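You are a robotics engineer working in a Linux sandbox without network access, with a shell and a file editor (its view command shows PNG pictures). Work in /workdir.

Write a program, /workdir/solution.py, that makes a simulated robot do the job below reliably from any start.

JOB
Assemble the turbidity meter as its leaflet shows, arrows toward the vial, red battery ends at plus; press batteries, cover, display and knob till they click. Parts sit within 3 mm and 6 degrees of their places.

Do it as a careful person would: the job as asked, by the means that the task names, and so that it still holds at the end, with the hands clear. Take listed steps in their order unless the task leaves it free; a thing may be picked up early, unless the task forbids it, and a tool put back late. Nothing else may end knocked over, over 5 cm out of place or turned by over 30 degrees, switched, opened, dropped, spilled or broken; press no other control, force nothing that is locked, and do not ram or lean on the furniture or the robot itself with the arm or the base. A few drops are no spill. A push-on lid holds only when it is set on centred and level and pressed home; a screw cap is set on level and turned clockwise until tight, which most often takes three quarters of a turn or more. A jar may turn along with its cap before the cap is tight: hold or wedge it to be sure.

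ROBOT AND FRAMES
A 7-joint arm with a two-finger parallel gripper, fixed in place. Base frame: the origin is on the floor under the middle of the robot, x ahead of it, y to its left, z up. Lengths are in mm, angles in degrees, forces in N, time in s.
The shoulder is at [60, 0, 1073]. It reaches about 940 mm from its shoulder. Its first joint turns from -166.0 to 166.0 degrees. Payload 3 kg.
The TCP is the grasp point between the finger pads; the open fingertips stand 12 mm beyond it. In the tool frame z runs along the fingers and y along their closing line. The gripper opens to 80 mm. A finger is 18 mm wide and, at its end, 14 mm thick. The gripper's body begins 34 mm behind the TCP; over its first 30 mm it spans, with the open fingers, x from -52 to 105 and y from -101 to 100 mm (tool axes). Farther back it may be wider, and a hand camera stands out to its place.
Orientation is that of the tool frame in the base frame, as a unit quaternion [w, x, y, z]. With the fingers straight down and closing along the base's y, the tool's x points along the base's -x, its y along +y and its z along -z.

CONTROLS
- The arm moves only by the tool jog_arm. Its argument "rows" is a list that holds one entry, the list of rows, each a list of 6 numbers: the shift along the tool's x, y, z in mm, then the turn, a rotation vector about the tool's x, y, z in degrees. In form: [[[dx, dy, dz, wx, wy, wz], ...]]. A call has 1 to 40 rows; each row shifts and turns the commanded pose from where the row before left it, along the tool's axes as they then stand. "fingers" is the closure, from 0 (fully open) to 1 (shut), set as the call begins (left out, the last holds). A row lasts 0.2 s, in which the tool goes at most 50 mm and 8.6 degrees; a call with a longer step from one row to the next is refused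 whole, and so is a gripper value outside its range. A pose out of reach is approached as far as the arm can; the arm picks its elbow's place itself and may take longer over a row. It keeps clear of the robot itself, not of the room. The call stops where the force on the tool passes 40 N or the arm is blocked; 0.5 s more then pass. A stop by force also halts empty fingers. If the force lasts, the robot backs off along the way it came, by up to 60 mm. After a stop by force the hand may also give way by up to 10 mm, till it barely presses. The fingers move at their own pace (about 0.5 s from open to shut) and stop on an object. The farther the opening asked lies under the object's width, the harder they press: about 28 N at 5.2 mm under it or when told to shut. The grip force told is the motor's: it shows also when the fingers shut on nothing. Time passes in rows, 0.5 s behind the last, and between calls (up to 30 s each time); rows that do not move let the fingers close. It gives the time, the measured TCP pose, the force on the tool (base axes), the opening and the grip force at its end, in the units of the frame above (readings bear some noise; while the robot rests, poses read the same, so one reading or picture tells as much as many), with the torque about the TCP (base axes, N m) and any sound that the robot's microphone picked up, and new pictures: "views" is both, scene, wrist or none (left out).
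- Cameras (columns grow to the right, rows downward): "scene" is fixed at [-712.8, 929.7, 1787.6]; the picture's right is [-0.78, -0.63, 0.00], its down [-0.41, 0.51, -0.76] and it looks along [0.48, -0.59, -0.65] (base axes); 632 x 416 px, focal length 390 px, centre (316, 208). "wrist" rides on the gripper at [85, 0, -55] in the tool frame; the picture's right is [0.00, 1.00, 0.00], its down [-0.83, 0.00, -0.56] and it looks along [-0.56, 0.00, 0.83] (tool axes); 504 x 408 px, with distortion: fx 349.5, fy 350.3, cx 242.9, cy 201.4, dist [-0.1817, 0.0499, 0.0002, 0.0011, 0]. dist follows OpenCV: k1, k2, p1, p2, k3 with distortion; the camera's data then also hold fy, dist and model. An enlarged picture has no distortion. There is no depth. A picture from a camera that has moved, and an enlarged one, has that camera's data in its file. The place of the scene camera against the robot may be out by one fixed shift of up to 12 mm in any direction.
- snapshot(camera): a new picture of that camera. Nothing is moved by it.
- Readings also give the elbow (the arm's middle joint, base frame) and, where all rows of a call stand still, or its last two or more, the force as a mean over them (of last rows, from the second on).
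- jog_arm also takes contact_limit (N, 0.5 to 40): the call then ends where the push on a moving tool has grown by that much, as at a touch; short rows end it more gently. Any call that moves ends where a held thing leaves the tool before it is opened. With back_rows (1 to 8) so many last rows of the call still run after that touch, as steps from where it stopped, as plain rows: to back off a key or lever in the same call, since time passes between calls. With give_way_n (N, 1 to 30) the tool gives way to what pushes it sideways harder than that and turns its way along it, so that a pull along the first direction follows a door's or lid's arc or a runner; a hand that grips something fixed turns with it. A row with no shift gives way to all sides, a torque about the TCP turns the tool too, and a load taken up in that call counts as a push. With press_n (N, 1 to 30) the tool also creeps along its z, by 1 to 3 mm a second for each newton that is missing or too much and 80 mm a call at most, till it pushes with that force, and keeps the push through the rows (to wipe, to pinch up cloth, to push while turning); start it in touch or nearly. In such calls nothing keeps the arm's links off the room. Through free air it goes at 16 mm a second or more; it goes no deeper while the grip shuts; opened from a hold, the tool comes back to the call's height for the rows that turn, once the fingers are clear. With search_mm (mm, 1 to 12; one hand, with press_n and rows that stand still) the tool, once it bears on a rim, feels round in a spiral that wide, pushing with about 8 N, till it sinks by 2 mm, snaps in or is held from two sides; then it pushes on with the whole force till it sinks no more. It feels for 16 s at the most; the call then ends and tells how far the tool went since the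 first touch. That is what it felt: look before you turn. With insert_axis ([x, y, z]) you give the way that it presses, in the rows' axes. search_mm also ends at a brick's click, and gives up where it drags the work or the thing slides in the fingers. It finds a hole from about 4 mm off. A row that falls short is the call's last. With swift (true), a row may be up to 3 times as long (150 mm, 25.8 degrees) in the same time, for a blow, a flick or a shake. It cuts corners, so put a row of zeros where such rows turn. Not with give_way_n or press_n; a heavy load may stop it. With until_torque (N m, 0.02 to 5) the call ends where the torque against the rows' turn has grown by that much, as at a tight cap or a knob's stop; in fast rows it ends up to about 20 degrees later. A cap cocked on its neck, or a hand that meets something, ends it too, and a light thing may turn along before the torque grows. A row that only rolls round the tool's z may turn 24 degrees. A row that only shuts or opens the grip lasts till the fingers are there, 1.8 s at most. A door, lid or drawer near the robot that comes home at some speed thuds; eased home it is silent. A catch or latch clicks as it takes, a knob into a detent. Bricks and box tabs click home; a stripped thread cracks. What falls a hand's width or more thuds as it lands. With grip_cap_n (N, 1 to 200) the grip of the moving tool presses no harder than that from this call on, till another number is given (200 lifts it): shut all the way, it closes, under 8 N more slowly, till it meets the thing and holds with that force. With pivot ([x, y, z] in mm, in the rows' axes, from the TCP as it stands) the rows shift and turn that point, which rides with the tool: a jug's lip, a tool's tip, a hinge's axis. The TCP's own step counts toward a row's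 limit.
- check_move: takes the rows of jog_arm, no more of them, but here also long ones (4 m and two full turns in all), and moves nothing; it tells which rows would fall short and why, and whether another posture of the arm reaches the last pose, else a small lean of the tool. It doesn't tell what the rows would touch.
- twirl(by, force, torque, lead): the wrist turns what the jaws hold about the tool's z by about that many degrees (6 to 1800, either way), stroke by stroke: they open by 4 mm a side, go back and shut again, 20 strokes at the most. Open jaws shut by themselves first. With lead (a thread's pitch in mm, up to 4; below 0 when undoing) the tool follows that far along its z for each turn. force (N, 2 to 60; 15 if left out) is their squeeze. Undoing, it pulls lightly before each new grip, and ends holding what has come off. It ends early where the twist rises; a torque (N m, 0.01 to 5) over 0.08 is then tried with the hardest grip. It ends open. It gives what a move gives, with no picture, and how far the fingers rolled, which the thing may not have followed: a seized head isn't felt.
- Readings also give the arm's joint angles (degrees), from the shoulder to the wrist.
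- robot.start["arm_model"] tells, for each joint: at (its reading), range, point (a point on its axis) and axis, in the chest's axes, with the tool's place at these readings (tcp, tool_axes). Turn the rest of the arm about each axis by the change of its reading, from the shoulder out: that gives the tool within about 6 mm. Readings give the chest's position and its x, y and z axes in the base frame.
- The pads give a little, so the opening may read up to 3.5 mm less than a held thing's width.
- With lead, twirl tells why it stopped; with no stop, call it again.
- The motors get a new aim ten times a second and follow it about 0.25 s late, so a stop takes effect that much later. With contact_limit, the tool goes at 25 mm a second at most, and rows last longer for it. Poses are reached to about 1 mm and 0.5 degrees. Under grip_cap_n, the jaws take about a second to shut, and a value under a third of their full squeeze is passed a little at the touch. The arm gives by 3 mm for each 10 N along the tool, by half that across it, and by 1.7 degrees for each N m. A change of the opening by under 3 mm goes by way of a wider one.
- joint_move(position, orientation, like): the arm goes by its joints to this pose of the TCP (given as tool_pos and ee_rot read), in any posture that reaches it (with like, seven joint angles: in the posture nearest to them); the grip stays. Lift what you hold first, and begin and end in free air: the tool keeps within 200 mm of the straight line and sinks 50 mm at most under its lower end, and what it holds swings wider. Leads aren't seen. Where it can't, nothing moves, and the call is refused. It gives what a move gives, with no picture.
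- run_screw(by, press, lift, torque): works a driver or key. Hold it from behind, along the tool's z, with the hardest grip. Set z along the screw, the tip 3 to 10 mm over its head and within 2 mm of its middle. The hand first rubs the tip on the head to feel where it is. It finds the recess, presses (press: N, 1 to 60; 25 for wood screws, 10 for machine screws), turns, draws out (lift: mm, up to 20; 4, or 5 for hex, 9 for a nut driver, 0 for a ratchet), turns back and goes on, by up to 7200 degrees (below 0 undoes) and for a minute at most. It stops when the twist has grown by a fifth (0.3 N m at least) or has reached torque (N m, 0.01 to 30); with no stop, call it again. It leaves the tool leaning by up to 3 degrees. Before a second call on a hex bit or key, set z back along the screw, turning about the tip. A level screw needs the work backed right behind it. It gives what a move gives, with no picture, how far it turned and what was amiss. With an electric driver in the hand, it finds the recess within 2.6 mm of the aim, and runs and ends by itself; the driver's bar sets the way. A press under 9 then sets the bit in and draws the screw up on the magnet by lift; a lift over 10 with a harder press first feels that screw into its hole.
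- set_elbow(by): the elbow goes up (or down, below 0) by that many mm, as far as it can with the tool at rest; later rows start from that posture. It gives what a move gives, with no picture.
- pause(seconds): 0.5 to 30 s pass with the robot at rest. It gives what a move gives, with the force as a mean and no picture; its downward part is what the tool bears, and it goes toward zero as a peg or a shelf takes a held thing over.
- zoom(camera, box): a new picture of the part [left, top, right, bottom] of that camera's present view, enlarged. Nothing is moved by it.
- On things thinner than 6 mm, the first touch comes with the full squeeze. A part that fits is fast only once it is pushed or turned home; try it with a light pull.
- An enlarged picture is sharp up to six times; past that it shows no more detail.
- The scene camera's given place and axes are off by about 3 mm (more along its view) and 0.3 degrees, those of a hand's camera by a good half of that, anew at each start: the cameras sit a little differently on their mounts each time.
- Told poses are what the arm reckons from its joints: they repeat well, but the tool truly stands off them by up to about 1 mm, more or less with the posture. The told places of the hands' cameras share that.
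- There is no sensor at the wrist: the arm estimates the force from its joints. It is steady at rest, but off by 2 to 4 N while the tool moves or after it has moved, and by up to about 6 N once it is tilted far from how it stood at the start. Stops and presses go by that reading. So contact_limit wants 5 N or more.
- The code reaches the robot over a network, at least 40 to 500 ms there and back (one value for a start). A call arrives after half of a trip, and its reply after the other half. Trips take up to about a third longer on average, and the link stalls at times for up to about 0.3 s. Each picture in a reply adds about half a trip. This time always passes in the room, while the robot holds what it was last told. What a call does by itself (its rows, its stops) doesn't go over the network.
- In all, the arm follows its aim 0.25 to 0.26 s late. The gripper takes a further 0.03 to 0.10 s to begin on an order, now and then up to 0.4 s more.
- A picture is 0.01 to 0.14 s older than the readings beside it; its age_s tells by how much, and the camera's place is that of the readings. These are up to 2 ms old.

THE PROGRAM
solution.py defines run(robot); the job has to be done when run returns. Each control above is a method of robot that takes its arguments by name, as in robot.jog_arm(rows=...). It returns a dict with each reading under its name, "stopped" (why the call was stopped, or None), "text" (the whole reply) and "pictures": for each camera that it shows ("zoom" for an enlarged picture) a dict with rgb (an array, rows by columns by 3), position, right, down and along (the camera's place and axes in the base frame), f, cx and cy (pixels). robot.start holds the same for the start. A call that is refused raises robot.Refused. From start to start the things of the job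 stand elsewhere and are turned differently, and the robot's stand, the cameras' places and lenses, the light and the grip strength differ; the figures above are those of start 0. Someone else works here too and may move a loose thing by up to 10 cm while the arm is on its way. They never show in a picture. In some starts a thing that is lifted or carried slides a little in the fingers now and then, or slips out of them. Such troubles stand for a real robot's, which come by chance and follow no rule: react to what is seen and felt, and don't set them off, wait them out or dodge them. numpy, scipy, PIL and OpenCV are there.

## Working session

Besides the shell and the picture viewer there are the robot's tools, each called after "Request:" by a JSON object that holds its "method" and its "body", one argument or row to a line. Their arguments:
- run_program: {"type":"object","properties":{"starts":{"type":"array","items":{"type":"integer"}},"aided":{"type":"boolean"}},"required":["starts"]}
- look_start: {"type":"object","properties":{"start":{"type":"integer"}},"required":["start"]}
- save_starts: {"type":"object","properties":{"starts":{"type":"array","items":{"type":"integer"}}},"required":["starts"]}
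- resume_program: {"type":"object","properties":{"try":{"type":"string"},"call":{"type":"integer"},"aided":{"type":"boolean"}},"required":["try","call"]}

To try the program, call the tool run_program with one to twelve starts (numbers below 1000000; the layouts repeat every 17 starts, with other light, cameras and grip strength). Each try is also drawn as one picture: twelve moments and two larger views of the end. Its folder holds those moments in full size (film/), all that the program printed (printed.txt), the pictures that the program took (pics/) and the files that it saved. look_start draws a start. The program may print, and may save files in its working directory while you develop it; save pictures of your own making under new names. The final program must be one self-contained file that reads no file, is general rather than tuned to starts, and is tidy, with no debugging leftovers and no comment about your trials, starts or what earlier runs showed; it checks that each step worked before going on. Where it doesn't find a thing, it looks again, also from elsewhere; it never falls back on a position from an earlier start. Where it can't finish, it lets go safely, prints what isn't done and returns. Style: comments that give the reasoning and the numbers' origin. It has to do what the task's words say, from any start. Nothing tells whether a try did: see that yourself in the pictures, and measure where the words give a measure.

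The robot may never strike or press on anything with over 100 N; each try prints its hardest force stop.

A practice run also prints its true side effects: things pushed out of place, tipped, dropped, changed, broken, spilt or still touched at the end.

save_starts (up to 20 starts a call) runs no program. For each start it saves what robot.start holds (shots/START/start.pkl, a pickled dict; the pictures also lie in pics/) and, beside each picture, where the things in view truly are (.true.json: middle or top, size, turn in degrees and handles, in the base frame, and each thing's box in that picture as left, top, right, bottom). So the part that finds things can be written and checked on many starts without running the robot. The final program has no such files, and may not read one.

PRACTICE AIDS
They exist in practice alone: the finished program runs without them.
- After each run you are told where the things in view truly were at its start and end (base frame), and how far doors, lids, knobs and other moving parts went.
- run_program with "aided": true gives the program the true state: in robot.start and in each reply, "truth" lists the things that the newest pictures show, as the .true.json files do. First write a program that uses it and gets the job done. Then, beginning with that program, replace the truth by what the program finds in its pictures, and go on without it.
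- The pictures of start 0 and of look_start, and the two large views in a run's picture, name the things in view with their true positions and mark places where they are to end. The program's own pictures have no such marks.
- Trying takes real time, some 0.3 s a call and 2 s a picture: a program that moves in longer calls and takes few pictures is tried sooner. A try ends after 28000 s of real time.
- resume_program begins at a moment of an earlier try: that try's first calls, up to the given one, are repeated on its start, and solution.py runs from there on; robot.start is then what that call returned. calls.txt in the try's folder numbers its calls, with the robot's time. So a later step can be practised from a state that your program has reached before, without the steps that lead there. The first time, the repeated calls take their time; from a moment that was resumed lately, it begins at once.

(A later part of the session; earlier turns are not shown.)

```bash
cd /workdir; cat src/50_parts.py src/60_arm.py
```

```text
# ---------------------------------------------------------------------------------------------
# Finding and measuring parts
# ---------------------------------------------------------------------------------------------

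# Hue, saturation and brightness of each colour, with the housing's cream taken as white. A range
# is (none below, full from, full to, none above); brightness has to allow for the hand's shadow.
ANY = (-2, -1, 999, 1000)
COLOURS = {
    "red": ((-28, -14, 9, 16), (0.30, 0.45, 2, 3), ANY),
    "orange": ((10, 16, 29, 35), (0.36, 0.52, 2, 3), (0.08, 0.16, 9, 10)),
    "yellow": ((34, 39, 60, 75), (0.28, 0.44, 2, 3), ANY),
    "green": ((85, 110, 152, 166), (0.22, 0.35, 2, 3), ANY),
    "teal": ((125, 145, 188, 203), (0.14, 0.26, 2, 3), (-1, 0, 0.55, 0.8)),
    "blue": ((205, 214, 236, 255), (0.32, 0.46, 2, 3), ANY),
    "screen": ((55, 80, 155, 180), (0.03, 0.07, 0.3, 0.42), (0.2, 0.33, 9, 10)),
    "sample": (ANY, (-1, 0, 0.42, 0.55), (0.08, 0.15, 0.65, 0.85)),
    "grey": (ANY, (-1, 0, 0.30, 0.42), (0.06, 0.12, 0.7, 0.95)),
    "black": (ANY, (-1, 0, 0.40, 0.60), (-1, 0, 0.3, 0.45)),
    "paper": (ANY, (-1, 0, 0.22, 0.34), (0.2, 0.35, 9, 10)),
    "white": (ANY, (-1, 0, 0.14, 0.26), (0.25, 0.42, 9, 10)),
}
DARK, LIGHT = ("grey", "black", "sample"), ("paper", "white")

RESTING = (5, 5, 0.02, 0.01, 0.01, 10)      # what fit_part may change of a part on a level floor


def ramp(value, low, high):
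    return np.clip((value - low) / (high - low), 0, 1)


def housing_white(views, meter):
    """The colour of the housing's top; pixels that are burnt out give only its brightness."""
    strip = np.stack(np.meshgrid(np.arange(-100, 30, 3.0), [-44, -40, -36, -32]), -1).reshape(-1, 2)
    front = np.c_[np.arange(-100, 100, 3.0), np.tile([-HOUSING[1] / 2, -3], (67, 1))]
    seen = []
    for view in views:
        faces_camera = apply(inverse(meter), view.camera[:3, 3])[1] < -100
        points = np.vstack([at_height(strip, 0), front[:len(front) * faces_camera]])
        pixels = view.project(apply(meter, points))
        clear = view.holds(pixels, 2) & (view.sample(view.finger_mask(6), pixels, 0) == 0)
        seen.append(view.sample(view.smooth, pixels[clear]))
    seen = np.vstack(seen)
    brightest = seen.max(axis=1)
    usable = seen[brightest <= max(245, np.percentile(brightest, 5))]
    tint = np.median(usable / usable.max(axis=1, keepdims=True), axis=0)
    return (tint * np.percentile(brightest, 80)).astype(np.float32)


class Scan:
    """A view made ready for finding parts in it.

    covers are the vertices of things in front of which nothing is sought. On the table a dark part
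    is darker than what lies round it; in the hand or in the meter it has any ground.
    """

    def __init__(self, view, white, covers=(), any_ground=False):
        self.view, self.any_ground = view, any_ground
        balanced = view.smooth / white
        # A channel that is burnt out is at least as bright as the others.
        balanced += ramp(view.smooth, 235, 250) * (balanced.max(axis=2, keepdims=True) - balanced)
        self.hsv = cv2.cvtColor(balanced, cv2.COLOR_RGB2HSV)
        # In logarithms a shadow shifts brightness alone. Tints differ less than brightness does,
        # but are steadier, so they count threefold.
        logs = np.log(balanced + 0.05)
        self.shade = logs.mean(axis=2)
        self.looks = logs * 3 - self.shade[..., None] * (3 - 3 ** -0.5)
        self.hidden = view.mask(covers) | view.finger_mask()
        self.known = {}

    def colour(self, name):
        """How well each pixel fits a colour, from 0 to 1."""
        if name not in self.known:
            fit = np.ones(self.shade.shape, np.float32)
            for channel, (a, b, c, d) in enumerate(COLOURS[name]):
                value = self.hsv[..., channel]
                if channel == 0 and name == "red":
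                    value = wrap(value)
                fit *= ramp(value, a, b) * ramp(value, d, c)
            self.known[name] = fit
        return self.known[name]

    def border(self, name, inner, outer):
        """How much each pair of pixels looks like the two sides of that colour's border.

        Gives that and whether the pair can be seen at all.
        """
        def index(pixels):
            return (np.clip(pixels[..., 1], 0, self.view.height - 1).astype(int),
                    np.clip(pixels[..., 0], 0, self.view.width - 1).astype(int))

        a, b = index(inner), index(outer)
        seen = self.view.holds(inner, 1) & self.view.holds(outer, 1) & (self.hidden[a] == 0)
        fit = self.colour(name)
        if name in DARK + LIGHT:
            seen &= self.hidden[b] == 0
            value = fit[a] * ramp(np.linalg.norm(self.looks[a] - self.looks[b], axis=-1), 0.08, 0.22)
            if name in DARK and not self.any_ground:
                value *= ramp(self.shade[b] - self.shade[a], -0.15, 0.05)
            elif name == "paper":
                value *= ramp(self.shade[a] - self.shade[b], -0.05, 0.15)
        elif name == "orange":      # the table's wood has the same hue, but is paler
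            value = fit[a] * ramp(self.hsv[a][..., 1] - self.hsv[b][..., 1], 0.04, 0.12)
        else:
            value = fit[a] * (1 - 0.8 * fit[b])
        return value * seen, seen


def outline(view, kind, where, spacing, marks=False):
    """Points along the part's outline in this view, for each colour that it has.

    Yields the colour, the points in the part's frame, their pixels and the outward normals.
    """
    shapes = []
    for solid in kind.seen_from(apply(inverse(where), view.camera[:3, 3])):
        pixels = view.project(apply(where, solid.vertices)).astype(np.float32)
        hull = cv2.convexHull(pixels, returnPoints=False)[:, 0]
        shapes.append((solid.colour, solid.vertices[hull], pixels[hull]))
    hulls = [pixels for _, _, pixels in shapes]
    if marks and angle_between(where[:3, 2], view.camera[:3, 3] - where[:3, 3]) < 72:
        shapes += [(colour, corners[::-1], view.project(apply(where, corners[::-1])))
                   for corners, colour in kind.marks[-1:]]
    scale = view.scale(where[:3, 3])
    for number, (colour, corners, pixels) in enumerate(shapes):
        sides = np.roll(pixels, -1, axis=0) - pixels
        lengths = np.linalg.norm(sides, axis=1) + 1e-6
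        points, side = along_outline(corners, spacing * scale, lengths)
        normals = (np.c_[sides[:, 1], -sides[:, 0]] / lengths[:, None])[side]
        on = view.project(apply(where, points))
        keep = np.ones(len(on), bool)
        for other, hull in enumerate(hulls):
            # A solid's outline ends behind a nearer solid, and is lost before one of its colour.
            if other != number < len(hulls) and (other < number or shapes[other][0] == colour):
                keep &= [cv2.pointPolygonTest(hull, (u, v), False) < 0
                         for u, v in on + normals * scale]
        if keep.any():
            yield colour, points[keep], on[keep], normals[keep]


def support(scan, kind, where, gap, shifts=np.zeros((1, 2)), spacing=4.0):
    """The share of the part's outline that the picture bears out, for each shift in pixels.

    Each side of the outline is sampled gap mm from it. An outline of which less than 60 % can
    be seen counts as lacking the rest.
    """
    gap = max(gap * scan.view.scale(where[:3, 3]), 1.8)
    total, seen, count = 0.0, 0.0, 0
    for colour, _, pixels, normals in outline(scan.view, kind, where, spacing):
        on = pixels[None] + shifts[:, None]
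        if kind is DISPLAY:
            value, visible = display_border(scan, on - gap * normals, on + gap * normals)
        else:
            value, visible = scan.border(colour, on - gap * normals, on + gap * normals)
        total, seen, count = total + value.sum(1), seen + visible.sum(1), count + len(pixels)
    return total / np.maximum(seen, 0.6 * count)


def display_border(scan, inner, outer):
    """The display's green case shows only at its sides; its top is black almost to the rim."""
    (teal, _), (black, seen) = (scan.border(name, inner, outer) for name in ("teal", "black"))
    return np.maximum(teal, black) * seen, seen


def filling(scan, kind, where):
    """How well the colours inside the outline agree: the worst of the part's colours."""
    view = scan.view
    labels = np.zeros(scan.shade.shape, np.uint8)
    eye = apply(inverse(where), view.camera[:3, 3])
    names = []
    for solid in kind.seen_from(eye)[::-1]:
        names.append(solid.colour)
        view.paint(labels, apply(where, solid.vertices), len(names))
    if eye[2] > kind.size[2] / 2 + 0.25 * np.linalg.norm(eye):
        for corners, colour in kind.marks:
            names.append(colour)
            view.paint(labels, apply(where, corners), len(names), convex=False)
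    labels[scan.hidden > 0] = 0
    shares = [scan.colour(name)[labels == number].mean() for number, name in enumerate(names, 1)
              if (name == "screen" if kind is DISPLAY else number <= len(kind.solids))
              and (labels == number).sum() > 20]
    return min(shares, default=0.0)


def rating(scan, kind, where):
    """From 0 to 1, how well a fitted part agrees with the picture; true parts reach 0.7 or more."""
    return float(support(scan, kind, where, 1.2, spacing=2.0)[0]
                 * ramp(filling(scan, kind, where), 0.15, 0.55))


def fit_part(scans, kind, start, axes, spreads, reaches, prior=None):
    """Fit a part's pose to its outline and marks.

    The pose may leave prior (else start) by about spreads: three shifts along the columns of
    axes, and three turns about them. reaches are the distances searched, in mm, round by round.
    """
    prior = start if prior is None else prior
    spreads = np.array(spreads, float)
    x = np.r_[(start[:3, 3] - prior[:3, 3]) @ axes,
              turn_vector(start[:3, :3] @ prior[:3, :3].T) @ axes] / spreads

    def unpack(x):
        x = x * spreads
        return pose(prior[:3, 3] + axes @ x[:3], turn(*axes @ x[3:]) @ prior[:3, :3])

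    def misses(x, found):
        where = unpack(x)
        return np.concatenate([((view.project(apply(where, points)) - pixels) * normals).sum(1)
                               / view.scale(where[:3, 3]) for view, points, pixels, normals in found])

    for reach in reaches:
        found = [(scan.view, *edge) for scan in scans
                 for edge in find_borders(scan, kind, unpack(x), reach)]
        if sum(len(points) for _, points, _, _ in found) < 8:
            break
        soft = max(reach / 5, 0.15)
        x = least_squares(lambda x: np.r_[softened(misses(x, found), soft) / 0.4, x], x,
                          max_nfev=8).x
    return unpack(x)


def find_borders(scan, kind, where, reach):
    """For points on the outline, the nearest clear border of the right colour along the normal."""
    view = scan.view
    scale = view.scale(where[:3, 3])
    # The leaflet is sampled farther from its edge, so that its printed lines do not count.
    span, gap = max(reach * scale, 2.5), max((3 if kind is LEAFLET else 0.7) * scale, 2.0)
    steps = np.linspace(-span, span, 2 * math.ceil(span / 0.7) + 1)
    for colour, points, pixels, normals in outline(view, kind, where, 1.3, marks=True):
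        line = pixels[:, None] + steps[None, :, None] * normals[:, None]
        inner, outer = line - gap * normals[:, None], line + gap * normals[:, None]
        likely, seen = (display_border(scan, inner, outer) if colour == "teal"
                        else scan.border(colour, inner, outer))
        # The steepest change of the picture's own values marks the border without bias.
        slope = np.linalg.norm(np.gradient(view.sample(view.smooth, line), steps, axis=1), axis=2)
        slope = cv2.GaussianBlur(slope, (7, 1), 1.2)
        likely = cv2.dilate(likely.astype(np.float32), np.ones((1, 3), np.uint8))
        offset, height, inside = peak_offsets(slope * likely * (1 - 0.4 * (steps / span) ** 2), steps)
        good = inside & (likely.max(axis=1) > 0.4) & (seen.mean(axis=1) > 0.7) & (height > 0.8)
        if good.any():
            yield points[good], (pixels + offset[:, None] * normals)[good], normals[good]


def see_held(scan, kind, hold):
    """A held part's pose in the tool frame, as it appears. It can slide and tip only along the pads."""
    tool, fits = scan.view.tool, []
    for slide, tilt in ((0, 0), (5, 0), (3, 7), (3, -7)):
        start = tool @ pose((0, 0, slide), turn(y=tilt)) @ hold
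        where = fit_part([scan], kind, start, tool[:3, :3], (2, 0.5, 2, 0.3, 2, 0.3),
                         (4, 2.5, 1.5, 1), tool @ hold)
        fits.append((support(scan, kind, where, 0.8, spacing=1.5)[0] - 0.004 * slide, where))
    score, where = max(fits, key=lambda fit: fit[0])
    return inverse(tool) @ where if score > 0.4 else hold


def read_direction(scan, kind, where):
    """Turn a fitted part so that the mark on its top lies as in the picture.

    Gives the pose and by how much that reading beats the next best (a correlation).
    """
    if not kind.marks or angle_between(where[:3, 2], scan.view.camera[:3, 3] - where[:3, 3]) > 72:
        return where, 0.0
    corners = kind.marks[-1][0]
    lines = [np.arange(-half + 1.5, half - 1.4, 0.7) for half in kind.size[:2] / 2]
    grid = np.stack(np.meshgrid(*lines), axis=-1).reshape(-1, 2)
    mark = np.array([cv2.pointPolygonTest(corners[:, :2].astype(np.float32), (x, y), False) > 0
                     for x, y in grid], float)
    readings = []
    for quarter in range(0, 4, 1 if kind.size[0] == kind.size[1] else 2):
        turned = where @ pose(rotation=turn(z=90 * quarter))
        pixels = scan.view.project(apply(turned, at_height(grid, corners[0, 2])))
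        light = scan.view.sample(scan.view.smooth, pixels).min(axis=1)
        readings.append((np.nan_to_num(np.corrcoef(light, mark)[0, 1]), turned))
    readings.sort(key=lambda reading: -reading[0])
    return readings[0][1], readings[0][0] - readings[1][0]


def resting(kind, rotation, x, y, floor):
    """The pose of a part that is turned so and rests on a level floor."""
    return pose((x, y, floor - (kind.vertices @ rotation.T)[:, 2].min()), rotation)


def outline_period(kind, rotation):
    """The turn about the upright after which a resting part's outline looks the same."""
    if kind is BATTERY or (kind is VIAL and abs(rotation[2, 2]) < 0.5):
        return 360
    if kind.period == 0 and abs(rotation[2, 2]) > 0.5:
        return 1
    extent = np.ptp(kind.vertices @ rotation.T, axis=0)
    return 90 if abs(extent[0] - extent[1]) < 1 else 180


def seek(scan, kind, floor, cells, rotations=(np.eye(3),)):
    """Look for parts of a kind that rest on a floor, in square cells 40 mm wide.

    Gives (rating, pose) for the likeliest few, best first.
    """
    view = scan.view
    telling = {BATTERY: "green", DISPLAY: "screen", VIAL: "white"}.get(kind, kind.solids[-1].colour)
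    cell = np.stack(np.meshgrid(*[np.arange(-20, 20.1, 2.5)] * 2, [0.0]), axis=-1).reshape(-1, 3)
    plain = scan.colour(telling) * (scan.hidden == 0)
    if telling in DARK:         # darker than what lies round it, which shadows are by less
        reach = int(95 * view.scale(view.on_plane([view.centre], floor)[0]) / 4) | 1
        small = cv2.morphologyEx(scan.shade[::4, ::4], cv2.MORPH_CLOSE, np.ones((reach, reach)))
        plain = plain * (cv2.resize(small, plain.shape[::-1]) - scan.shade > 0.15)
    guesses = []
    for (x, y), rotation in itertools.product(cells, rotations):
        middle = resting(kind, rotation, x, y, floor)[:3, 3]
        places = middle + cell
        pixels = view.project(places)
        probes = view.project(places + rotation @ [0, 0, 24 * (kind is VIAL)])
        near = cv2.dilate((view.sample(plain, probes, 0) * view.holds(probes)).reshape(17, 17),
                          np.ones((7, 7), np.uint8)).ravel() > 0.5
        if not near.any():
            continue
        shifts = (pixels - view.project(middle))[near]
        best = (0.0, None)
        for yaw in range(0, outline_period(kind, rotation), 10 if max(kind.size) > 40 else 15):
            where = pose(middle, turn(z=yaw) @ rotation)
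            scores = support(scan, kind, where, 3.0, shifts, max(kind.size) / 7)
            if scores.max() > best[0]:
                best = (scores.max(), pose(places[near][scores.argmax()], where[:3, :3]))
        guesses.append(best)
    found, tried = [], []
    for score, where in sorted(guesses, key=lambda guess: -guess[0]):
        if score < 0.35 or len(tried) >= 5:
            break
        if all(np.linalg.norm(where[:3, 3] - other[:3, 3]) > 8 or len(rotations) > 1 for other in tried):
            tried.append(where)
            where = fit_part([scan], kind, where, np.eye(3), RESTING, (4, 2.5))
            where = read_direction(scan, kind, where)[0]
            found.append((rating(scan, kind, where), where))
    return sorted(found, key=lambda item: -item[0])



def find_leaflet(scans, meter):
    """Fit the leaflet, which leans back behind the meter, to its outline; gives (support, pose)."""
    def agreement(where):
        return np.mean([support(scan, LEAFLET, where, 5.0, spacing=12.0)[0] for scan in scans])

    lean = turn(x=-LEAFLET_LEAN)
    guesses = [meter @ pose((x, y, 3 - HOUSING_HEIGHT), lean)
               for x in range(-120, 121, 8) for y in range(52, 125, 8)]
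    where = fit_part(scans, LEAFLET, max(guesses, key=agreement), meter[:3, :3],
                     (8, 8, 0.01, 0.01, 0.01, 1), (8, 4, 3))
    return agreement(where), where


class Thing:
    """A part, or the battery rest, at a pose."""

    def __init__(self, kind, where):
        self.kind, self.where = kind, where

    @property
    def vertices(self):
        return apply(self.where, self.kind.vertices)

    @property
    def upright(self):
        return self.where[2, 2] > math.cos(math.radians(3))

    def distance(self, points):
        local = apply(inverse(self.where), points)
        return min(np.min(solid.distance(local)) for solid in self.kind.solids)

    def overlaps(self, other):
        """Whether the middle of one lies in the other."""
        return min(self.distance(other.where[:3, 3]), other.distance(self.where[:3, 3])) < 4


def table_cells(meter, leaflet):
    """Middles of the 40 mm cells of the table that neither the meter nor the leaflet covers."""
    grid = np.stack(np.meshgrid(np.arange(-400, 401, 40), np.arange(-200, 201, 40)), -1).reshape(-1, 2)
    cells = apply(meter, at_height(grid, 0))
    return cells[is_open(cells, meter, leaflet, -20)][:, :2]


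def is_open(points, meter, leaflet, margin):
    """Whether points lie, seen from above, by a margin off the housing and the leaflet."""
    on_meter = apply(inverse(meter), points)
    behind = apply(inverse(leaflet @ pose(rotation=turn(x=LEAFLET_LEAN))), points)
    return ((np.abs(on_meter[..., :2]) > np.array(HOUSING) / 2 + margin).any(axis=-1)
            & ((np.abs(behind[..., 0]) > LEAFLET.size[0] / 2 + margin) | (behind[..., 1] < -margin)))


def agreed_rating(scans, thing):
    """The mean of a thing's two best ratings in the views that hold all of it."""
    ratings = sorted(rating(scan, thing.kind, thing.where) for scan in scans
                     if scan.view.holds(scan.view.project(thing.vertices)).all())[-2:]
    return sum(ratings) / (2 if len(ratings) == 2 else 1.2)


def map_table(scans, meter, leaflet, wanted):
    """Find things that stand on the table; wanted lists a kind once for each of its things.

    Gives (rating, thing) for the best that do not overlap.
    """
    cells, floor = table_cells(meter, leaflet), meter[2, 3] - HOUSING_HEIGHT
    candidates = []
    for kind in dict.fromkeys(wanted):
        guesses = sorted((guess for scan in scans for guess in seek(scan, kind, floor, cells)),
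                         key=lambda guess: -guess[0])
        tried = []
        for score, where in guesses:
            if (score < 0.3 or not is_open(where[:3, 3], meter, leaflet, 3)
                    or any(np.linalg.norm(where[:3, 3] - other[:3, 3]) < 6 for other in tried)):
                continue
            tried.append(where)
            near = [scan for scan in scans if scan.view.holds(scan.view.project(where[:3, 3]))]
            thing = Thing(kind, fit_part(near, kind, where, np.eye(3), RESTING, (4, 2)))
            candidates.append((agreed_rating(near, thing), thing))
    found, wanted = [], list(wanted)
    for score, thing in sorted(candidates, key=lambda candidate: -candidate[0]):
        if thing.kind in wanted and not any(
                thing.overlaps(other) for _, other in found if {thing.kind, other.kind} != {BATTERY, REST}):
            wanted.remove(thing.kind)
            found.append((score, thing))
    map_table.all = candidates
    return found

# ---------------------------------------------------------------------------------------------
# The arm
# ---------------------------------------------------------------------------------------------

FINGERTIP = 12.0                # beyond the TCP
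FULL_OPENING = 80.0
TOUCH = 8.0                     # a push that stands clear of the force estimate's 2 to 4 N of error
POINTING_DOWN = np.diag([-1.0, 1.0, -1.0])
# The last joint allows the hand from -119 to 209 degrees about the upright, counted from the
# heading of the arm with the camera on the robot's side. Its middle is 45.
YAW_MIDDLE, YAW_SPAN = 45.0, 152.0


def hand_rotation(yaw, pitch=0.0):
    """Fingers down and the camera looking along yaw; pitch tips the fingers toward the camera."""
    return turn(z=yaw) @ POINTING_DOWN @ turn(y=pitch)


def hand_yaw(tool):
    """The yaw of a tool pose, unwound into the range that the last joint covers."""
    middle = heading(tool[:3, 3] - SHOULDER) + YAW_MIDDLE
    return middle + wrap(heading(tool[:3, 1]) - 90 - middle)


def blend(start, end, shares):
    """Poses on the straight way between two, turning through the last joint's free range."""
    yaws = hand_yaw(start), hand_yaw(end)
    first, last = (turn(z=-yaw) @ tool[:3, :3] for yaw, tool in zip(yaws, (start, end)))
    tilt = turn_vector(first.T @ last)
    return [pose(start[:3, 3] + s * (end[:3, 3] - start[:3, 3]),
                 turn(z=yaws[0] + s * (yaws[1] - yaws[0])) @ first @ turn(*s * tilt)) for s in shares]


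def steps_between(start, end, shift, angle):
    """Poses from start to end that lie no more than shift and angle apart."""
    swing = abs(hand_yaw(end) - hand_yaw(start))
    first, last = (turn(z=-hand_yaw(tool)) @ tool[:3, :3] for tool in (start, end))
    swing += np.linalg.norm(turn_vector(first.T @ last))
    count = math.ceil(max(np.linalg.norm(end[:3, 3] - start[:3, 3]) / shift, swing / angle, 1))
    return blend(start, end, np.arange(1, count + 1) / count)


def reach_left(tool):
    """By how many mm the arm could stretch farther; below 0 the pose is out of reach.

    The flange lies 207 mm behind the TCP, the wrist 88 mm beside it, and the wrist gets 719 mm
    from the shoulder (the links of the arm's model). Nearer than 380 mm the arm folds too tightly.
    """
    flange = tool[:3, 3] - 207 * tool[:3, 2] - SHOULDER
    along = flange @ tool[:3, 2]
    across = np.linalg.norm(flange - along * tool[:3, 2])
    turn_left = YAW_SPAN - abs(hand_yaw(tool) - heading(tool[:3, 3] - SHOULDER) - YAW_MIDDLE)
    return min(719 - math.hypot(along, across - 88), np.hypot(*flange[:2]) - 300, 10 + turn_left)


def rows_for(chain):
    """The rows of jog_arm that lead from the first pose through the others."""
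    steps = [inverse(a) @ b for a, b in zip(chain, chain[1:])]
    return [[[float(v) for v in (*step[:3, 3], *turn_vector(step[:3, :3]))] for step in steps]]


class Setback(Exception):
    """A try went wrong in a way that a new look and another try may mend."""


class Arm:
    """Moves the tool to poses and takes pictures with the hand camera."""

    def __init__(self, robot):
        self.robot, self.clicks = robot, 0
        self.note(robot.start)
        self.aim = self.tool            # the commanded pose, from which the rows count
        self.lens = robot.start["pictures"]["wrist"]
        self.mount = Mount([self.tool], [told_pose(self.lens)])

    def call(self, control, **arguments):
        try:
            return getattr(self.robot, control)(**arguments)
        except self.robot.Refused as refusal:
            raise Setback(f"the robot refused {control} ({refusal})") from refusal

    def note(self, reply):
        w, x, y, z = reply["ee_rot"]
        self.tool = pose(reply["tool_pos"], Rotation.from_quat([x, y, z, w]).as_matrix())
        self.opening, self.joints = reply["opening"], reply["joint angles"]
        self.clicks += any(word in str(reply.get("heard")) for word in ("snap", "click"))

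    def is_at(self, target, shift, angle):
        error = inverse(target) @ self.tool
        return np.linalg.norm(error[:3, 3]) < shift and np.linalg.norm(turn_vector(error[:3, :3])) < angle

    def jog(self, poses, **options):
        """One call through closely spaced poses; False if the arm was stopped or fell short."""
        reply = self.call("jog_arm", rows=rows_for([self.aim, *poses]), **options)
        self.note(reply)
        if reply["stopped"] or "press_n" in options or not self.is_at(poses[-1], 6, 3):
            self.aim = self.tool
            return False
        # The joints stick by some tenths of a mm at random, so the reading corrects the aim in part.
        error = inverse(poses[-1]) @ self.tool
        self.aim = poses[-1] @ pose(0.4 * error[:3, 3], turn(*0.4 * turn_vector(error[:3, :3])))
        return True

    def go(self, *targets, pace=35.0, rest=1, **options):
        """Go straight from target to target, by pace mm in each row."""
        chain = (self.aim, *targets)
        poses = [p for a, b in zip(chain, chain[1:]) for p in steps_between(a, b, pace, 7.0)]
        poses += [poses[-1]] * rest
        return all(self.jog(poses[first:first + 40], **options) for first in range(0, len(poses), 40))

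    def line_up(self, target, point, within):
        """Go to a pose and correct till a point of the tool is this near its place, seen from above."""
        for _ in range(4):
            if not self.go(target, pace=8, contact_limit=TOUCH):
                return False
            if np.hypot(*(apply(self.tool, point) - apply(target, point))[:2]) < within:
                break
        return True

    def feel(self, force):
        """Push straight down, feeling round on a rim till the held part sinks in."""
        down = [float(v) for v in self.aim[:3, :3].T @ -UP]
        self.jog([self.aim] * 3, press_n=force, search_mm=3.5, insert_axis=down)

    def lift_elbow(self):
        """Undo the sideways drift of the elbow, which would in time run a joint to its end."""
        if abs(self.joints[2]) > 20:
            self.note(self.call("set_elbow", by=300))
            self.aim = self.tool

    def can_follow(self, *targets):
        chain = (self.aim, *targets)
        poses = [p for a, b in zip(chain, chain[1:]) for p in steps_between(a, b, 150, 60)]
        return "would fall short" not in self.call("check_move", rows=rows_for([self.aim, *poses]))

    def set_opening(self, width):
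        closure = float(np.clip(1 - width / FULL_OPENING, 0, 1))
        self.note(self.call("jog_arm", rows=[[[0.0] * 6] * 3], fingers=closure))

    def camera_pose(self, position, yaw, pitch):
        """The tool pose that puts the camera at a position."""
        rotation = hand_rotation(yaw, pitch)
        return pose(position - rotation @ CAMERA_PLACE, rotation)

    def snapshot(self):
        return View(self.call("snapshot", camera="wrist")["pictures"]["wrist"], self.mount, self.opening)

    def zoom(self, points, margin=0.1):
        """An enlarged picture that holds these points, as far as the camera sees them."""
        whole = View(self.lens, self.mount, self.opening)
        size = np.array([whole.width, whole.height])
        pixels = np.clip(whole.project(points, self.mount.camera(self.tool)), 0, size)
        low, high = pixels.min(axis=0), pixels.max(axis=0)
        box = size * np.clip(((high - low) / size).max() * (1 + 2 * margin), 1 / 6, 1)
        corner = np.clip((low + high - box) / 2, 0, size - box)
        reply = self.call("zoom", camera="wrist", box=[int(v) for v in (*corner, *(corner + box))])
        return View(reply["pictures"]["zoom"], self.mount, self.opening)
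```

```bash
cd /workdir; cat src/70_plan.py; sed -n 1,260p src/80_job.py
```

```text
# ---------------------------------------------------------------------------------------------
# Planning grips and ways
# ---------------------------------------------------------------------------------------------

# The gripper's body, the camera with its bracket, and the wrist, in the tool frame. Each is drawn
# 2 mm larger than it is.
HAND = np.vstack([solid.surface(spacing) for solid, spacing in (
    (Box((0, 0, -49), (50, 207, 34)), 8), (Box((0, 0, -82), (70, 212, 36)), 12),
    (Box((90, 0, -64), (38, 44, 44)), 8), (Box((52, 0, -76), (60, 44, 32)), 12),
    (Box((-40, 0, -78), (28, 48, 48)), 12), (Box((0, 0, -125), (150, 210, 50)), 20),
    (Cylinder(134, -270, -150), 25))])
FINGER = np.vstack([box.surface(3) for box in (
    Box((0, 7, 2.5), (18, 14, 19)), Box((0, 12, -13.5), (20, 18, 13)), Box((0, 18, -27), (22, 20, 14)))])
BODY = [Box((0, 0, -HOUSING_HEIGHT / 2), (*HOUSING, HOUSING_HEIGHT)),
        Box((0, 0, 2 - HOUSING_HEIGHT), (HOUSING[0], HOUSING[1] + 22, 4)), HEADER, SHAFT]
# The leaflet with its stand, 5 mm larger on all sides for the error of its fit.
LEAFLET_SPACE = Box((0, 95, 150), (430, 200, 360))
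AMPLE = 6.0                     # more clearance than this earns a plan nothing


def hand_points(opening):
    finger = FINGER + [0, opening / 2, 0]
    return np.vstack([HAND, finger, finger * [1, -1, 1]])


class Space:
    """What the hand must not touch."""

    def __init__(self, meter, leaflet, things):
        self.floor = meter[2, 3] - HOUSING_HEIGHT
        placed = [(solid, meter) for solid in BODY] + [(LEAFLET_SPACE, leaflet)]
        placed += [(solid, thing.where) for thing in things for solid in thing.kind.solids]
        self.solids = []
        for solid, where in placed:
            corners = apply(where, solid.vertices)
            self.solids.append((solid, inverse(where), corners.min(axis=0) - 2 * AMPLE,
                                corners.max(axis=0) + 2 * AMPLE))

    def clearance(self, points):
        """The least distance to anything but the table, up to 12 mm; below 0 within 1.5 mm of it."""
        low, high = points.min(axis=0), points.max(axis=0)
        if low[2] < self.floor + 1.5:
            return -1.0
        least = 2 * AMPLE
        for solid, back, start, end in self.solids:
            if (start < high).all() and (end > low).all():
                near = points[points[:, 2] < end[2]]
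                least = min(least, solid.distance(apply(back, near)).min())
        return least

    def cost(self, tool, points, most=AMPLE):
        """What it costs to come down to a pose: nothing with ample room, infinity without any."""
        room = min(most, reach_left(tool) - 9, reach_left(raised(tool, 70)) - 9)
        for lift in (0, 25):
            if room >= 1:
                room = min(room, self.clearance(apply(raised(tool, lift), points)))
        return 0.4 * (AMPLE - room) ** 2 if room >= 1 else np.inf


class Grip:
    """A way to grip a thing: the tool's pose on it and the width between the pads."""

    def __init__(self, where, tool, width, cost):
        self.where, self.hold = where, inverse(tool) @ where    # hold: its pose in the tool frame
        self.width, self.cost = width, cost
        self.opening = self.seen = None     # before the grip shuts; the hold as a picture shows it

    def tool(self, where):
        return where @ inverse(self.hold)


class Goal:
    """A pose in which a thing is to end, and the height above it at which it is let go."""

    def __init__(self, cost, where, drop=0):
        self.cost, self.where, self.drop = cost, where, drop


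def grips(thing, nimble):
    """Ways to grip a thing, the cheapest first.

    A plain grip comes straight down on its middle. A nimble one may lean and sit off the middle,
    which holds less surely but reaches farther, fits beside a wall and can stand a thing up.
    """
    kind, middle, found = thing.kind, thing.where[:3, 3], []
    on_end = kind.period == 0 and abs(thing.where[2, 2]) > 0.9
    pitches = (0,) if not nimble else range(-48, 49, 12) if thing.upright else range(-35, 66, 5)
    for spin, column, sign in itertools.product(range(0, 90, 15 if on_end else 90), range(3), (1, -1)):
        where = thing.where @ pose(rotation=turn(z=spin))
        closing = sign * where[:3, column]
        if abs(closing[2]) > 0.4:
            continue
        frame = turn(z=heading(closing) - 90) @ turn(x=math.degrees(math.asin(closing[2])))
        local = (apply(where, kind.vertices) - middle) @ frame
        bottom, top = local[:, 2].min(), local[:, 2].max()
        for pitch in pitches:
            # A leaning finger reaches lowest with a corner of its tip.
            dip = FINGERTIP * math.cos(math.radians(pitch)) + 9 * abs(math.sin(math.radians(pitch)))
            levels = [top - depth for depth in kind.depths] if thing.upright else [-dip, 4 - dip, 8 - dip]
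            for rank, tips in enumerate(sorted({max(level, bottom + 2.2) for level in levels})):
                between = local[local[:, 2] > tips]
                low, high = between.min(axis=0), between.max(axis=0)
                width, far = high[1] - low[1], max((high[0] - low[0]) / 2 - 6, 5) * (not thing.upright)
                for offset in {0, 5, -5, far, -far} if nimble else (0,):
                    place = [(low[0] + high[0]) / 2 + offset, (low[1] + high[1]) / 2, tips + dip]
                    tool = pose(middle + frame @ place, frame @ hand_rotation(0, pitch))
                    cost = 1.6 * rank + 0.1 * abs(pitch) + 0.5 * abs(offset) + 8 * (width > 48)
                    found.append(Grip(where, tool, width, cost))
    return sorted((grip for grip in found if grip.width + 6 <= FULL_OPENING), key=lambda grip: grip.cost)


def plan_moves(thing, space, goals, nimble=False):
    """Yield (cost, grip, goal) for clear ways to take a thing to one of the goals, the best first."""
    goals, plans = sorted(goals, key=lambda goal: goal.cost), []
    releases = np.array([raised(goal.where, goal.drop) for goal in goals]).reshape(-1, 4, 4)
    for grip in grips(thing, nimble) if goals else ():
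        while plans and plans[0][0] <= grip.cost + goals[0].cost:
            yield plans.pop(0)
        pick, points = grip.tool(grip.where), hand_points(grip.width + 6)
        # The wider the fingers open, the more error they allow, if there is room.
        room, grip.opening = min((space.cost(pick, hand_points(opening), gap), opening) for gap in (6, 3)
                                 for opening in [min(grip.width + 2 * gap, FULL_OPENING)])
        if room == np.inf:
            continue
        # The fingers have to close level and come from above at the goal too.
        puts, best = releases @ inverse(grip.hold), (np.inf, None)
        for i in np.flatnonzero((np.abs(puts[:, 2, 1]) < 0.2) & (puts[:, 2, 2] < -0.35)):
            cost = goals[i].cost + abs(hand_yaw(puts[i]) - hand_yaw(pick)) / 200
            if cost < best[0]:
                best = min(best, (cost + space.cost(puts[i], points), goals[i]), key=lambda plan: plan[0])
        if best[1] is not None:
            plans.append((grip.cost + room + best[0], grip, best[1]))
            plans.sort(key=lambda plan: plan[0])
    yield from plans


def plan_way(start, end, space, points, meter):
    """Poses that lead up, across and down to end, as low as is clear; None if there is no way.

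    The way across stays above the tallest part, since loose things may have been moved. Where the
    leaflet is in the way, it bends through a point in front of the meter.
    """
    lowest = min(apply(tool, points)[:, 2].min() - tool[2, 3] for tool in (start, end))
    least = max(space.floor + VIAL.size[2] + 5 - lowest, min(start[2, 3], end[2, 3]))
    for lift, bend in itertools.product((0, 12, 30, 60, 100, 160, 240), (False, True)):
        way = [raised(tool, max(least + lift - tool[2, 3], 0)) for tool in (start, end)]
        if bend:
            middle = blend(*way, [0.5])[0]
            front = apply(inverse(meter), middle[:3, 3]) * [1, 0, 1] + [0, -90, 0]
            way.insert(1, pose(apply(meter, front), middle[:3, :3]))
        if all(reach_left(tool) > 4 and space.clearance(apply(tool, points)) >= 4
               for a, b in zip(way, way[1:]) for tool in steps_between(a, b, 14, 7)):
            return [*way, end]
    return None


# ---------------------------------------------------------------------------------------------
# The job
# ---------------------------------------------------------------------------------------------

HOUSING_TOP = at_height(rectangle(0, 0, *HOUSING), 0)
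# Rows of pictures of the table, from the front, from above and from low down: the camera's x,
# y and z in the meter's frame and the hand's pitch.
SWEEPS = (((-280, -140, 0, 140, 280), -170, 330, 6), ((330, 200, 0, -200, -330), -60, 330, -4),
          ((-210, -70, 70, 210), -210, 230, -2))
TRIES = 8                       # for each step; a try that only clears the way counts too


class Assembler:
    def __init__(self, robot):
        self.arm = Arm(robot)
        self.meter = self.leaflet = self.white = None
        self.loose, self.fitted = [], {}
        self.fallen = set()     # kinds of which a part may lie any way up, also on the housing
        self.held = self.grip = None

    @property
    def floor(self):
        return self.meter[2, 3] - HOUSING_HEIGHT

    @property
    def ahead(self):
        return heading(self.meter[:3, 1])

    def others(self, *without):
        return [thing for thing in (*self.loose, *self.fitted.values()) if thing not in without]

    def space(self, *without):
        return Space(self.meter, self.leaflet, self.others(*without))

    # Looking

    def find_meter(self):
        """Look down round the robot from above all that stands on the tables."""
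        arm = self.arm
        arm.go(pose([*arm.aim[:2, 3], 1150], arm.aim[:3, :3]))
        own = heading(arm.tool[:3, 3] - SHOULDER)
        for distance, swing in itertools.product((340, 460), (0, 40, -40, 80, -80)):
            yaw = np.clip(own + swing * (1 if own < 20 else -1), -100, 100)
            arm.go(arm.camera_pose(SHOULDER + turn(z=yaw) @ [distance, 0, 200], yaw, 3))
            score, meter = spot_meter(arm.snapshot())
            if score > 0.72:
                view = arm.zoom(apply(meter, HOUSING_TOP), 0.2)
                self.meter = fit_meter([view], meter, (10, 10, 10, 5, 0.01, 0.01), (8, 4, 2))[0]
                if self.calibrate():
                    return True
                arm.go(raised(arm.aim, 200))
        return False

    def calibrate(self):
        """Measure the meter, the leaflet and the camera's errors from six turns and leans of the hand."""
        arm, tools, views = self.arm, [], []
        arm.go(pose(apply(self.meter, [0, -80, 280]), hand_rotation(self.ahead)), rest=2)
        wide = arm.snapshot()
        for yaw, pitch, y in ((0, 20, -30), (-80, 0, 0), (0, 0, 0), (80, 0, 0), (170, 0, 0), (0, -20, -80)):
            arm.go(pose(apply(self.meter, [0, y, 130]), hand_rotation(self.ahead + yaw, pitch)), rest=2)
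            tools.append(arm.tool)
            views.append(arm.zoom(apply(self.meter, HOUSING_TOP), 0.02))
        arm.mount = Mount(tools, [view.told for view in views])
        for view in views:
            view.place(arm.mount)
        self.meter, arm.mount.offset, miss, count = fit_meter(
            views, self.meter, (10, 10, 10, 5, 2, 0.2), (6, 3, 1.5, 0.8))
        if miss > 0.4 or count < 600:
            return False
        for view in (wide, *views):
            view.place(arm.mount)
        self.white = housing_white(views, self.meter)
        housing = [apply(self.meter, BODY[0].vertices)]
        self.leaflet = find_leaflet([Scan(view, self.white, housing) for view in (wide, *views)], self.meter)
        return True

    def survey(self):
        """Map the loose things. If one is missing, look again from other places."""
        arm, scans = self.arm, []
        wanted = [step.kind for step in STEPS if step not in self.fitted] + [REST]
        covers = [apply(self.meter, at_height(outline, 0)) for outline in OPENINGS.values()]
        covers += [thing.vertices for thing in self.fitted.values()]
        self.rise()
        arm.set_opening(FULL_OPENING)
        for places, y, height, pitch in SWEEPS:
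            for x in places:
                tools = [arm.camera_pose(apply(self.meter, [x * share, y, height]), self.ahead, pitch)
                         for share in (1, 0.9, 0.8, 0.7, 0.5)]
                if self.look_from(tools):
                    view = arm.zoom(apply(self.meter, at_height(rectangle(x, -20, 300, 350), -20)), 0)
                    scans.append(Scan(view, self.white, covers))
            self.loose = map_table(scans, self.meter, self.leaflet, wanted, self.fallen)
            kinds = [thing.kind for thing in self.loose]
            missing = {kind for kind in wanted if kinds.count(kind) < wanted.count(kind)}
            if not missing:
                break
            if places is not SWEEPS[0][0]:
                self.fallen |= missing - {REST}
        for thing in self.loose:
            if thing.kind in self.fallen:
                self.inspect(thing)

    def look_from(self, tools):
        """Go to the first of these poses that is clear and within reach; False if none is."""
        space, points = self.space(), hand_points(self.arm.opening)
        for tool in tools:
            if (reach_left(tool) > 15 and space.clearance(apply(tool, points)) > 10
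                    and self.arm.can_follow(tool)):
                self.travel(tool)
                return True
        return False

    def look_at(self, point, swing):
        """Bring the camera before a point, to look at it along a line swing degrees off ahead."""
        tools = []
        for share, back in itertools.product((1, 0.5, 0), (90, 150, 210, 270)):
            yaw = self.ahead + swing * share
            # The camera looks 34 degrees off the fingers.
            pitch = 34 - math.degrees(math.atan2(back, 170))
            tools.append(self.arm.camera_pose(point + turn(z=yaw) @ [-back, 0, 170], yaw, pitch))
        return self.look_from(tools)

    def scan(self, thing, margin=0.35):
        """A close picture of a thing, with what stands before it masked."""
        view = self.arm.zoom(thing.vertices, margin)
        eye = view.camera[:3, 3]
        distance = np.linalg.norm((thing.where[:3, 3] - eye)[:2])
        before = [other.vertices for other in self.others(thing)
                  if thing is not self.held and other.vertices[:, 2].max() > thing.where[2, 3]
                  and np.linalg.norm((other.where[:3, 3] - eye)[:2]) < distance - 8]
        return Scan(view, self.white, before, any_ground=thing is self.held or thing not in self.loose)

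    def inspect(self, thing):
        """Find out from three sides how a thing lies."""
        scans = [self.scan(thing, 0.7) for swing in (-60, 0, 60) if self.look_at(thing.where[:3, 3], swing)]
        if scans:
            thing.where = settle(scans, thing, (self.floor, self.floor + REST_HEIGHT, self.meter[2, 3]))

    def measure_loose(self, thing):
        """Measure a thing close up."""
        scan, kind = self.scan(thing, 0.5), thing.kind
        where = fit_part([scan], kind, thing.where, np.eye(3), RESTING, (7, 4, 2, 1))
        where = read_direction([scan], kind, where)
        if rating(scan, kind, where) < FOUND:
            raise Setback(f"the {kind.name} is not where it was")
        thing.where = where

    def measure_held(self):
        """Follow a slide of the held part.

        One picture tells the distance poorly, but with the same error each time. So only the
        change since the grip shut counts, and only if it explains the picture clearly better.
        """
        grip, kind = self.grip, self.held.kind
        self.held.where = self.arm.tool @ grip.hold
        scan = self.scan(self.held)
        seen = see_held(scan, kind, grip.hold)
        if grip.seen is None:
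            grip.seen = seen
            return
        now, *before = (support(scan, kind, scan.view.tool @ hold, 0.6, spacing=1.5)[0]
                        for hold in (seen, grip.seen, grip.hold))
        if now > max(before) + 0.17:
            grip.hold = pose(grip.hold[:3, 3] + seen[:3, 3] - grip.seen[:3, 3],
                             seen[:3, :3] @ grip.seen[:3, :3].T @ grip.hold[:3, :3])
            grip.seen = seen

    def meter_here(self):
        """The meter's pose as seen from this posture, in which the arm has its own small error."""
        view = self.arm.zoom(apply(self.meter, HOUSING_TOP), 0)
        self.held.where = self.arm.tool @ self.grip.hold
        filled = {"bay" if step.kind is COVER else step.name for step in self.fitted}
        meter, _, miss, count = fit_meter(
            [view], self.meter, (0.7, 0.7, 0.05, 0.1, 0.001, 0.001), (2, 1),
            [name for name in OPENINGS if name not in filled], [thing.vertices for thing in self.others()])
        return meter if count > 40 and miss < 0.3 else self.meter

    def measure_seated(self, step, thing):
        """The pose of a part that is in or on its place, or None if no picture shows it there."""
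        for swing in (None, 0, 70, -70):
            if swing is not None and not self.look_at(thing.where[:3, 3], swing):
                continue
            score, where = see_seated(self.scan(thing), step, thing.where)
            if score > FOUND:
                return where
        return None

    # Moving

    def rise(self, height=90):
        """Go straight up till the TCP is this high above the housing."""
        self.arm.go(raised(self.arm.aim, max(self.meter[2, 3] + height - self.arm.aim[2, 3], 0)), pace=15)

    def travel(self, target):
        """Go to a pose over all that stands on the table."""
        arm, points = self.arm, hand_points(self.arm.opening)
        if self.held:
            carried = np.vstack([solid.surface(5) for solid in self.held.kind.solids])
            points = np.vstack([points, apply(self.grip.hold, carried)])
        for _ in range(3):
            way = plan_way(arm.aim, target, self.space(self.held), points, self.meter)
            if way is None:
                raise Setback("there is no clear way")
            arm.go(*way, pace=20 if self.held else 35, rest=2)
            self.check_hold()
            if arm.is_at(target, 3, 1.5):
                return
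            arm.lift_elbow()
        raise Setback("the arm did not get there")

    def check_hold(self):
        # The pads give, so the opening reads up to 3.5 mm less than the part's width.
        if self.held and self.arm.opening < self.grip.width - 4:
            name, self.held = self.held.kind.name, None
            raise Setback(f"the {name} is not in the fingers")

    def choose(self, thing, goals, nimble=False):
        """The best (grip, goal) for a thing that the arm's joints allow as well, or None."""
        for _, grip, goal in itertools.islice(plan_moves(thing, self.space(thing), goals, nimble), 12):
            pick, put = grip.tool(grip.where), raised(grip.tool(goal.where), goal.drop)
            if self.arm.can_follow(raised(pick, 70), pick, raised(pick, 70), raised(put, 60), put):
                return grip, goal
        return None

    def pick(self, thing, goals, nimble=False):
        """Take a thing in a grip that suits one of the goals; gives that goal, or None if none does."""
        arm = self.arm
        for _ in range(3):
            plan = self.choose(thing, goals, nimble)
            if plan is None:
                return None
            grip, goal = plan
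            thing.where = grip.where        # a round thing counts as turned to suit the grip
            arm.set_opening(grip.opening)
            self.travel(raised(grip.tool(grip.where), 62))
            self.measure_loose(thing)
            target = grip.tool(thing.where)
            if (np.linalg.norm(turn_vector(thing.where[:3, :3] @ grip.where[:3, :3].T)) < 12
                    and self.space(thing).cost(target, hand_points(grip.opening)) < np.inf):
                break
        else:
            raise Setback(f"the {thing.kind.name} was seen differently each time")
        # A last look with the fingertips just above it, as someone may have moved it meanwhile.
        above = raised(target, thing.vertices[:, 2].max() + 5 - apply(target, FINGER)[:, 2].min())
        if not arm.go(above, pace=15, contact_limit=TOUCH):
            raise Setback("the hand touched something on its way down")
        if not is_still_there(self.scan(thing), thing):
            raise Setback(f"the {thing.kind.name} has moved")
        if not arm.go(target, pace=6, contact_limit=TOUCH):
            raise Setback("the hand touched something on its way down")
        arm.set_opening(0)
        if arm.opening > grip.width + 2.5:
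            arm.set_opening(grip.opening)
            raise Setback(f"the {thing.kind.name} lies askew in the fingers")
        # The pads centre the part and square it up; along them it stays where it was.
        along = apply(inverse(arm.tool), thing.where[:3, 3]) * [1, 0, 1] + grip.hold[:3, 3] * [0, 1, 0]
        grip.hold = pose(along, grip.hold[:3, :3])
        self.held, self.grip = thing, grip
```

```bash
cd /workdir; sed -n 260,520p src/80_job.py
```

```text
        self.held, self.grip = thing, grip
        self.check_hold()
        self.measure_held()
        return goal

    def let_go(self):
        arm, self.held = self.arm, None
        arm.set_opening(self.grip.width + 6)
        arm.go(raised(arm.aim, 50), pace=12, rest=2)

    def set_down(self, goal):
        """Put the held thing on the table."""
        self.travel(raised(self.grip.tool(goal.where), goal.drop + 25))
        self.measure_held()
        self.arm.go(raised(self.grip.tool(goal.where), goal.drop or -1.5), pace=4, contact_limit=TOUCH)
        self.check_hold()
        self.held.where = goal.where
        self.let_go()

    # Clearing the way

    def free_places(self, thing, step, keep_off=None):
        """Goals on the table in front of the meter, from where the thing can go on to its step.

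        A quarter turn is the most that one grip allows, so a thing that is not upright may be
        laid on its side, with its top toward the robot.
        """
        kind, space = thing.kind, self.space(thing)
        taken = np.vstack([apply(other.where, solid.surface(10)) for other in self.others(thing)
                           for solid in other.kind.solids] + [apply(self.meter, BODY[1].surface(10))])
        grid = np.array([(x, y, 0) for x in range(-240, 241, 20) for y in (-110, -130)])
        spots = apply(self.meter, grid)[:, :2]
        room = np.linalg.norm(spots[:, None] - taken[None, :, :2], axis=2).min(axis=1) - max(kind.size) * 0.6
        costs = 0.3 * np.maximum(35 - room, 0) + np.abs(grid[:, 0]) / 150
        if keep_off is not None:        # by the half width of the gripper's body and some more
            costs += 0.2 * np.maximum(140 - np.linalg.norm(spots - keep_off[:2], axis=1), 0)
        goals, free = [], room > 5
        for _ in range(4):
            if not free.any():
                break
            i = np.argmin(np.where(free, costs, np.inf))
            free &= np.linalg.norm(spots - spots[i], axis=1) > 50
            for yaw in range(0, 360, 30):
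                level = turn(z=yaw) @ self.meter[:3, :3]
                where = resting(kind, level, *spots[i], self.floor)
                onward = next(plan_moves(Thing(kind, where), space, self.goals(step)), [25])[0]
                goals.append(Goal(costs[i] + min(onward, 25), where))
                if not thing.upright:
                    goals += [Goal(goals[-1].cost + drop, where, drop) for drop in (6, 12)]
                    goals += [Goal(costs[i] + 50 + drop + angle_between(side[:, 2], -self.meter[:3, 1]) / 10,
                                   resting(kind, side, *spots[i], self.floor), drop)
                              for roll in range(0, 360, 90) for drop in (0, 6)
                              for side in [level @ turn(y=90) @ turn(z=roll)]]
        return goals

    def step_of(self, thing):
        return next(step for step in STEPS if step.kind is thing.kind and step not in self.fitted)

    def move_aside(self, thing, keep_off=None, depth=2):
        """Bring a thing to a free place, or else one that hems it in; False if nothing can be done."""
        goals = self.free_places(thing, self.step_of(thing), keep_off)
        goal = self.pick(thing, goals, nimble=True)
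        if goal is not None:
            self.set_down(goal)
            return True
        movable = [other for other in self.loose if other.kind is not REST]
        for _, grip, _ in itertools.islice(plan_moves(thing, self.space(*movable), goals, True), depth * 2):
            hand = apply(grip.tool(grip.where), hand_points(grip.opening))
            for other in movable:
                if (other is not thing and other.distance(hand) < 3
                        and self.move_aside(other, thing.where[:3, 3], depth - 1)):
                    return True
        return False

    # Assembling

    def goals(self, step):
        """The poses from which a part ends in its place."""
        kind = step.kind
        if kind is BATTERY:         # a battery may roll, which lets the hand lean away from the leaflet
            turns = [(0, turn()), (3, turn(x=8)), (3, turn(x=-8))]
        else:
            turns = [(0, turn(z=yaw)) for yaw in range(0, 360, kind.period or 15)]
        return [Goal(cost + 0.3 * (drop - step.drops[0]), self.meter @ step.place @ pose(rotation=spin), drop)
                for cost, spin in turns for drop in step.drops]

    def fetch(self, step):
        """Get a part for this step into the hand and give the goal that the grip suits.

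        If no plain grip fits both ends, the part goes by way of a free place, and None is given.
        """
        things = sorted((thing for thing in self.loose if thing.kind is step.kind),
                        key=lambda thing: (not thing.upright, np.linalg.norm(thing.where[:3, 3] - SHOULDER)))
        if not things:
            raise Setback(f"the {step.kind.name} was not found")
        for thing in things:
            goal = self.pick(thing, self.goals(step)) if thing.upright else None
            if goal is not None:
                return goal
        if not any(self.move_aside(thing) for thing in things):
            raise Setback(f"no grip on the {step.kind.name} is clear")
        return None

    def insert(self, step, goal):
        """Line the held part up with its place and put it in."""
        arm, grip, clicks = self.arm, self.grip, self.arm.clicks
        for _ in range(3):
            self.measure_held()
            seat = grip.tool(self.meter_here() @ inverse(self.meter) @ goal.where)
            foot = apply(grip.hold, [0, 0, -step.kind.size[2] / 2])
            arm.line_up(raised(seat, max(step.entry, goal.drop) + 3), foot, 0.4)
            self.check_hold()
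            arm.go(raised(seat, goal.drop or -2), pace=3, contact_limit=TOUCH)
            self.check_hold()

            def is_in():
                if step.clicks:
                    return step.kind is BATTERY or arm.clicks > clicks
                return arm.tool[2, 3] - seat[2, 3] < max(goal.drop + 2, step.entry - 8)

            if not is_in():
                arm.feel(20 if step.clicks else 9)
                self.check_hold()
            if is_in():
                return
            arm.go(raised(seat, step.entry + 12), pace=8, rest=2)
            self.check_hold()
        raise Setback(f"the {step.kind.name} would not go in")

    def press(self, thing, forces):
        """Press a part down with the shut fingers, harder each time, till it clicks."""
        arm, clicks = self.arm, self.arm.clicks
        arm.set_opening(0)
        top = thing.where[:3, 3] + UP * (thing.kind.size[2] / 2 + FINGERTIP)
        tool = pose(top, hand_rotation(self.ahead))
        self.travel(raised(tool, 25))
        arm.go(raised(tool, 5), pace=10, contact_limit=TOUCH)
        for force in forces:
            arm.go(raised(tool, -14), pace=2, contact_limit=force)
            if arm.clicks > clicks:
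                break
        arm.go(raised(tool, 45), pace=15, rest=2)
        arm.set_opening(FULL_OPENING)

    def finish(self, step, clicks):
        """Check the part that was let go at its place, and press it home if it is not."""
        seat = self.meter @ step.place
        thing = Thing(step.kind, raised(seat, CLIP_HEIGHT * (step.kind is BATTERY)))
        for _ in range(3):
            where = self.measure_seated(step, thing)
            if where is None:
                break
            thing.where, off = where, inverse(seat) @ where
            turned = step.kind.period and abs(wrap(heading(off[:3, 0]) * 360 / step.kind.period)) > 12
            if np.hypot(*off[:2, 3]) > 4.5 or turned:
                break
            if self.arm.clicks > clicks if step.clicks else off[2, 3] < 2.5:
                self.fitted[step] = Thing(step.kind, seat)
                return
            self.press(thing, (15, 25) if step.clicks else (TOUCH,))
            thing.where = seat
        raise Setback(f"the {step.kind.name} is not in its place")

    def assemble(self, step):
        """One try at a step."""
        arm = self.arm
        arm.lift_elbow()
        goal = self.fetch(step)
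        if goal is None:
            return
        thing = self.held
        self.travel(raised(self.grip.tool(goal.where), step.entry + 12))
        clicks = arm.clicks
        try:
            self.insert(step, goal)
        except Setback:
            if self.held:
                raise
            # It slipped out right above its place, so it may have fallen in.
            arm.go(raised(arm.aim, 10), pace=5)
        self.let_go()
        self.loose.remove(thing)
        self.finish(step, clicks)

    def free_hand(self):
        """Put what the hand holds on a free place or, if there is no way to one, down where it is."""
        if not self.held:
            return
        grip, space = self.grip, self.space(self.held)
        points = hand_points(grip.width + 6)
        places = [(goal.cost + space.cost(put, points), goal)
                  for goal in self.free_places(self.held, self.step_of(self.held))
                  for put in [raised(grip.tool(goal.where), goal.drop)] if put[2, 2] < -0.35]
        for cost, goal in sorted(places, key=lambda place: place[0])[:4]:
            if self.held and cost < np.inf and self.arm.can_follow(raised(grip.tool(goal.where), 25)):
                try:
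                    self.set_down(goal)
                except Setback:
                    continue
        if self.held:
            self.arm.go(raised(self.arm.aim, self.floor - self.arm.aim[2, 3]), pace=5, contact_limit=TOUCH)
            self.let_go()

    def complete(self, step):
        """Try a step till it is done; gives the last setback if it cannot be."""
        setback, stale = "no way to it was found", False
        for _ in range(TRIES):
            try:
                if stale:
                    self.free_hand()
                    self.survey()
                    stale = False
                self.assemble(step)
            except Setback as error:
                print(f"{step.name}: {error}; looking again.")
                self.fallen.add(step.kind)
                setback, stale = str(error), True
            if step in self.fitted:
                return None
        return setback

    def work(self):
        """Do the steps in their order; gives the reason if the job had to be left."""
        if not self.find_meter():
            return "the meter was not found"
        self.survey()
        for step in STEPS:
            setback = self.complete(step)
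            if setback:
                return setback
        return None


def run(robot):
    assembler = Assembler(robot)
    try:
        reason = assembler.work()
    except Setback as setback:
        reason = str(setback)
    if assembler.leaflet is not None:
        assembler.free_hand()
        assembler.rise(150)
    if reason:
        left = ", ".join(step.name for step in STEPS if step not in assembler.fitted)
        print(f"Not done: {left}, because {reason}.")
    else:
        print("The meter is assembled.")
```

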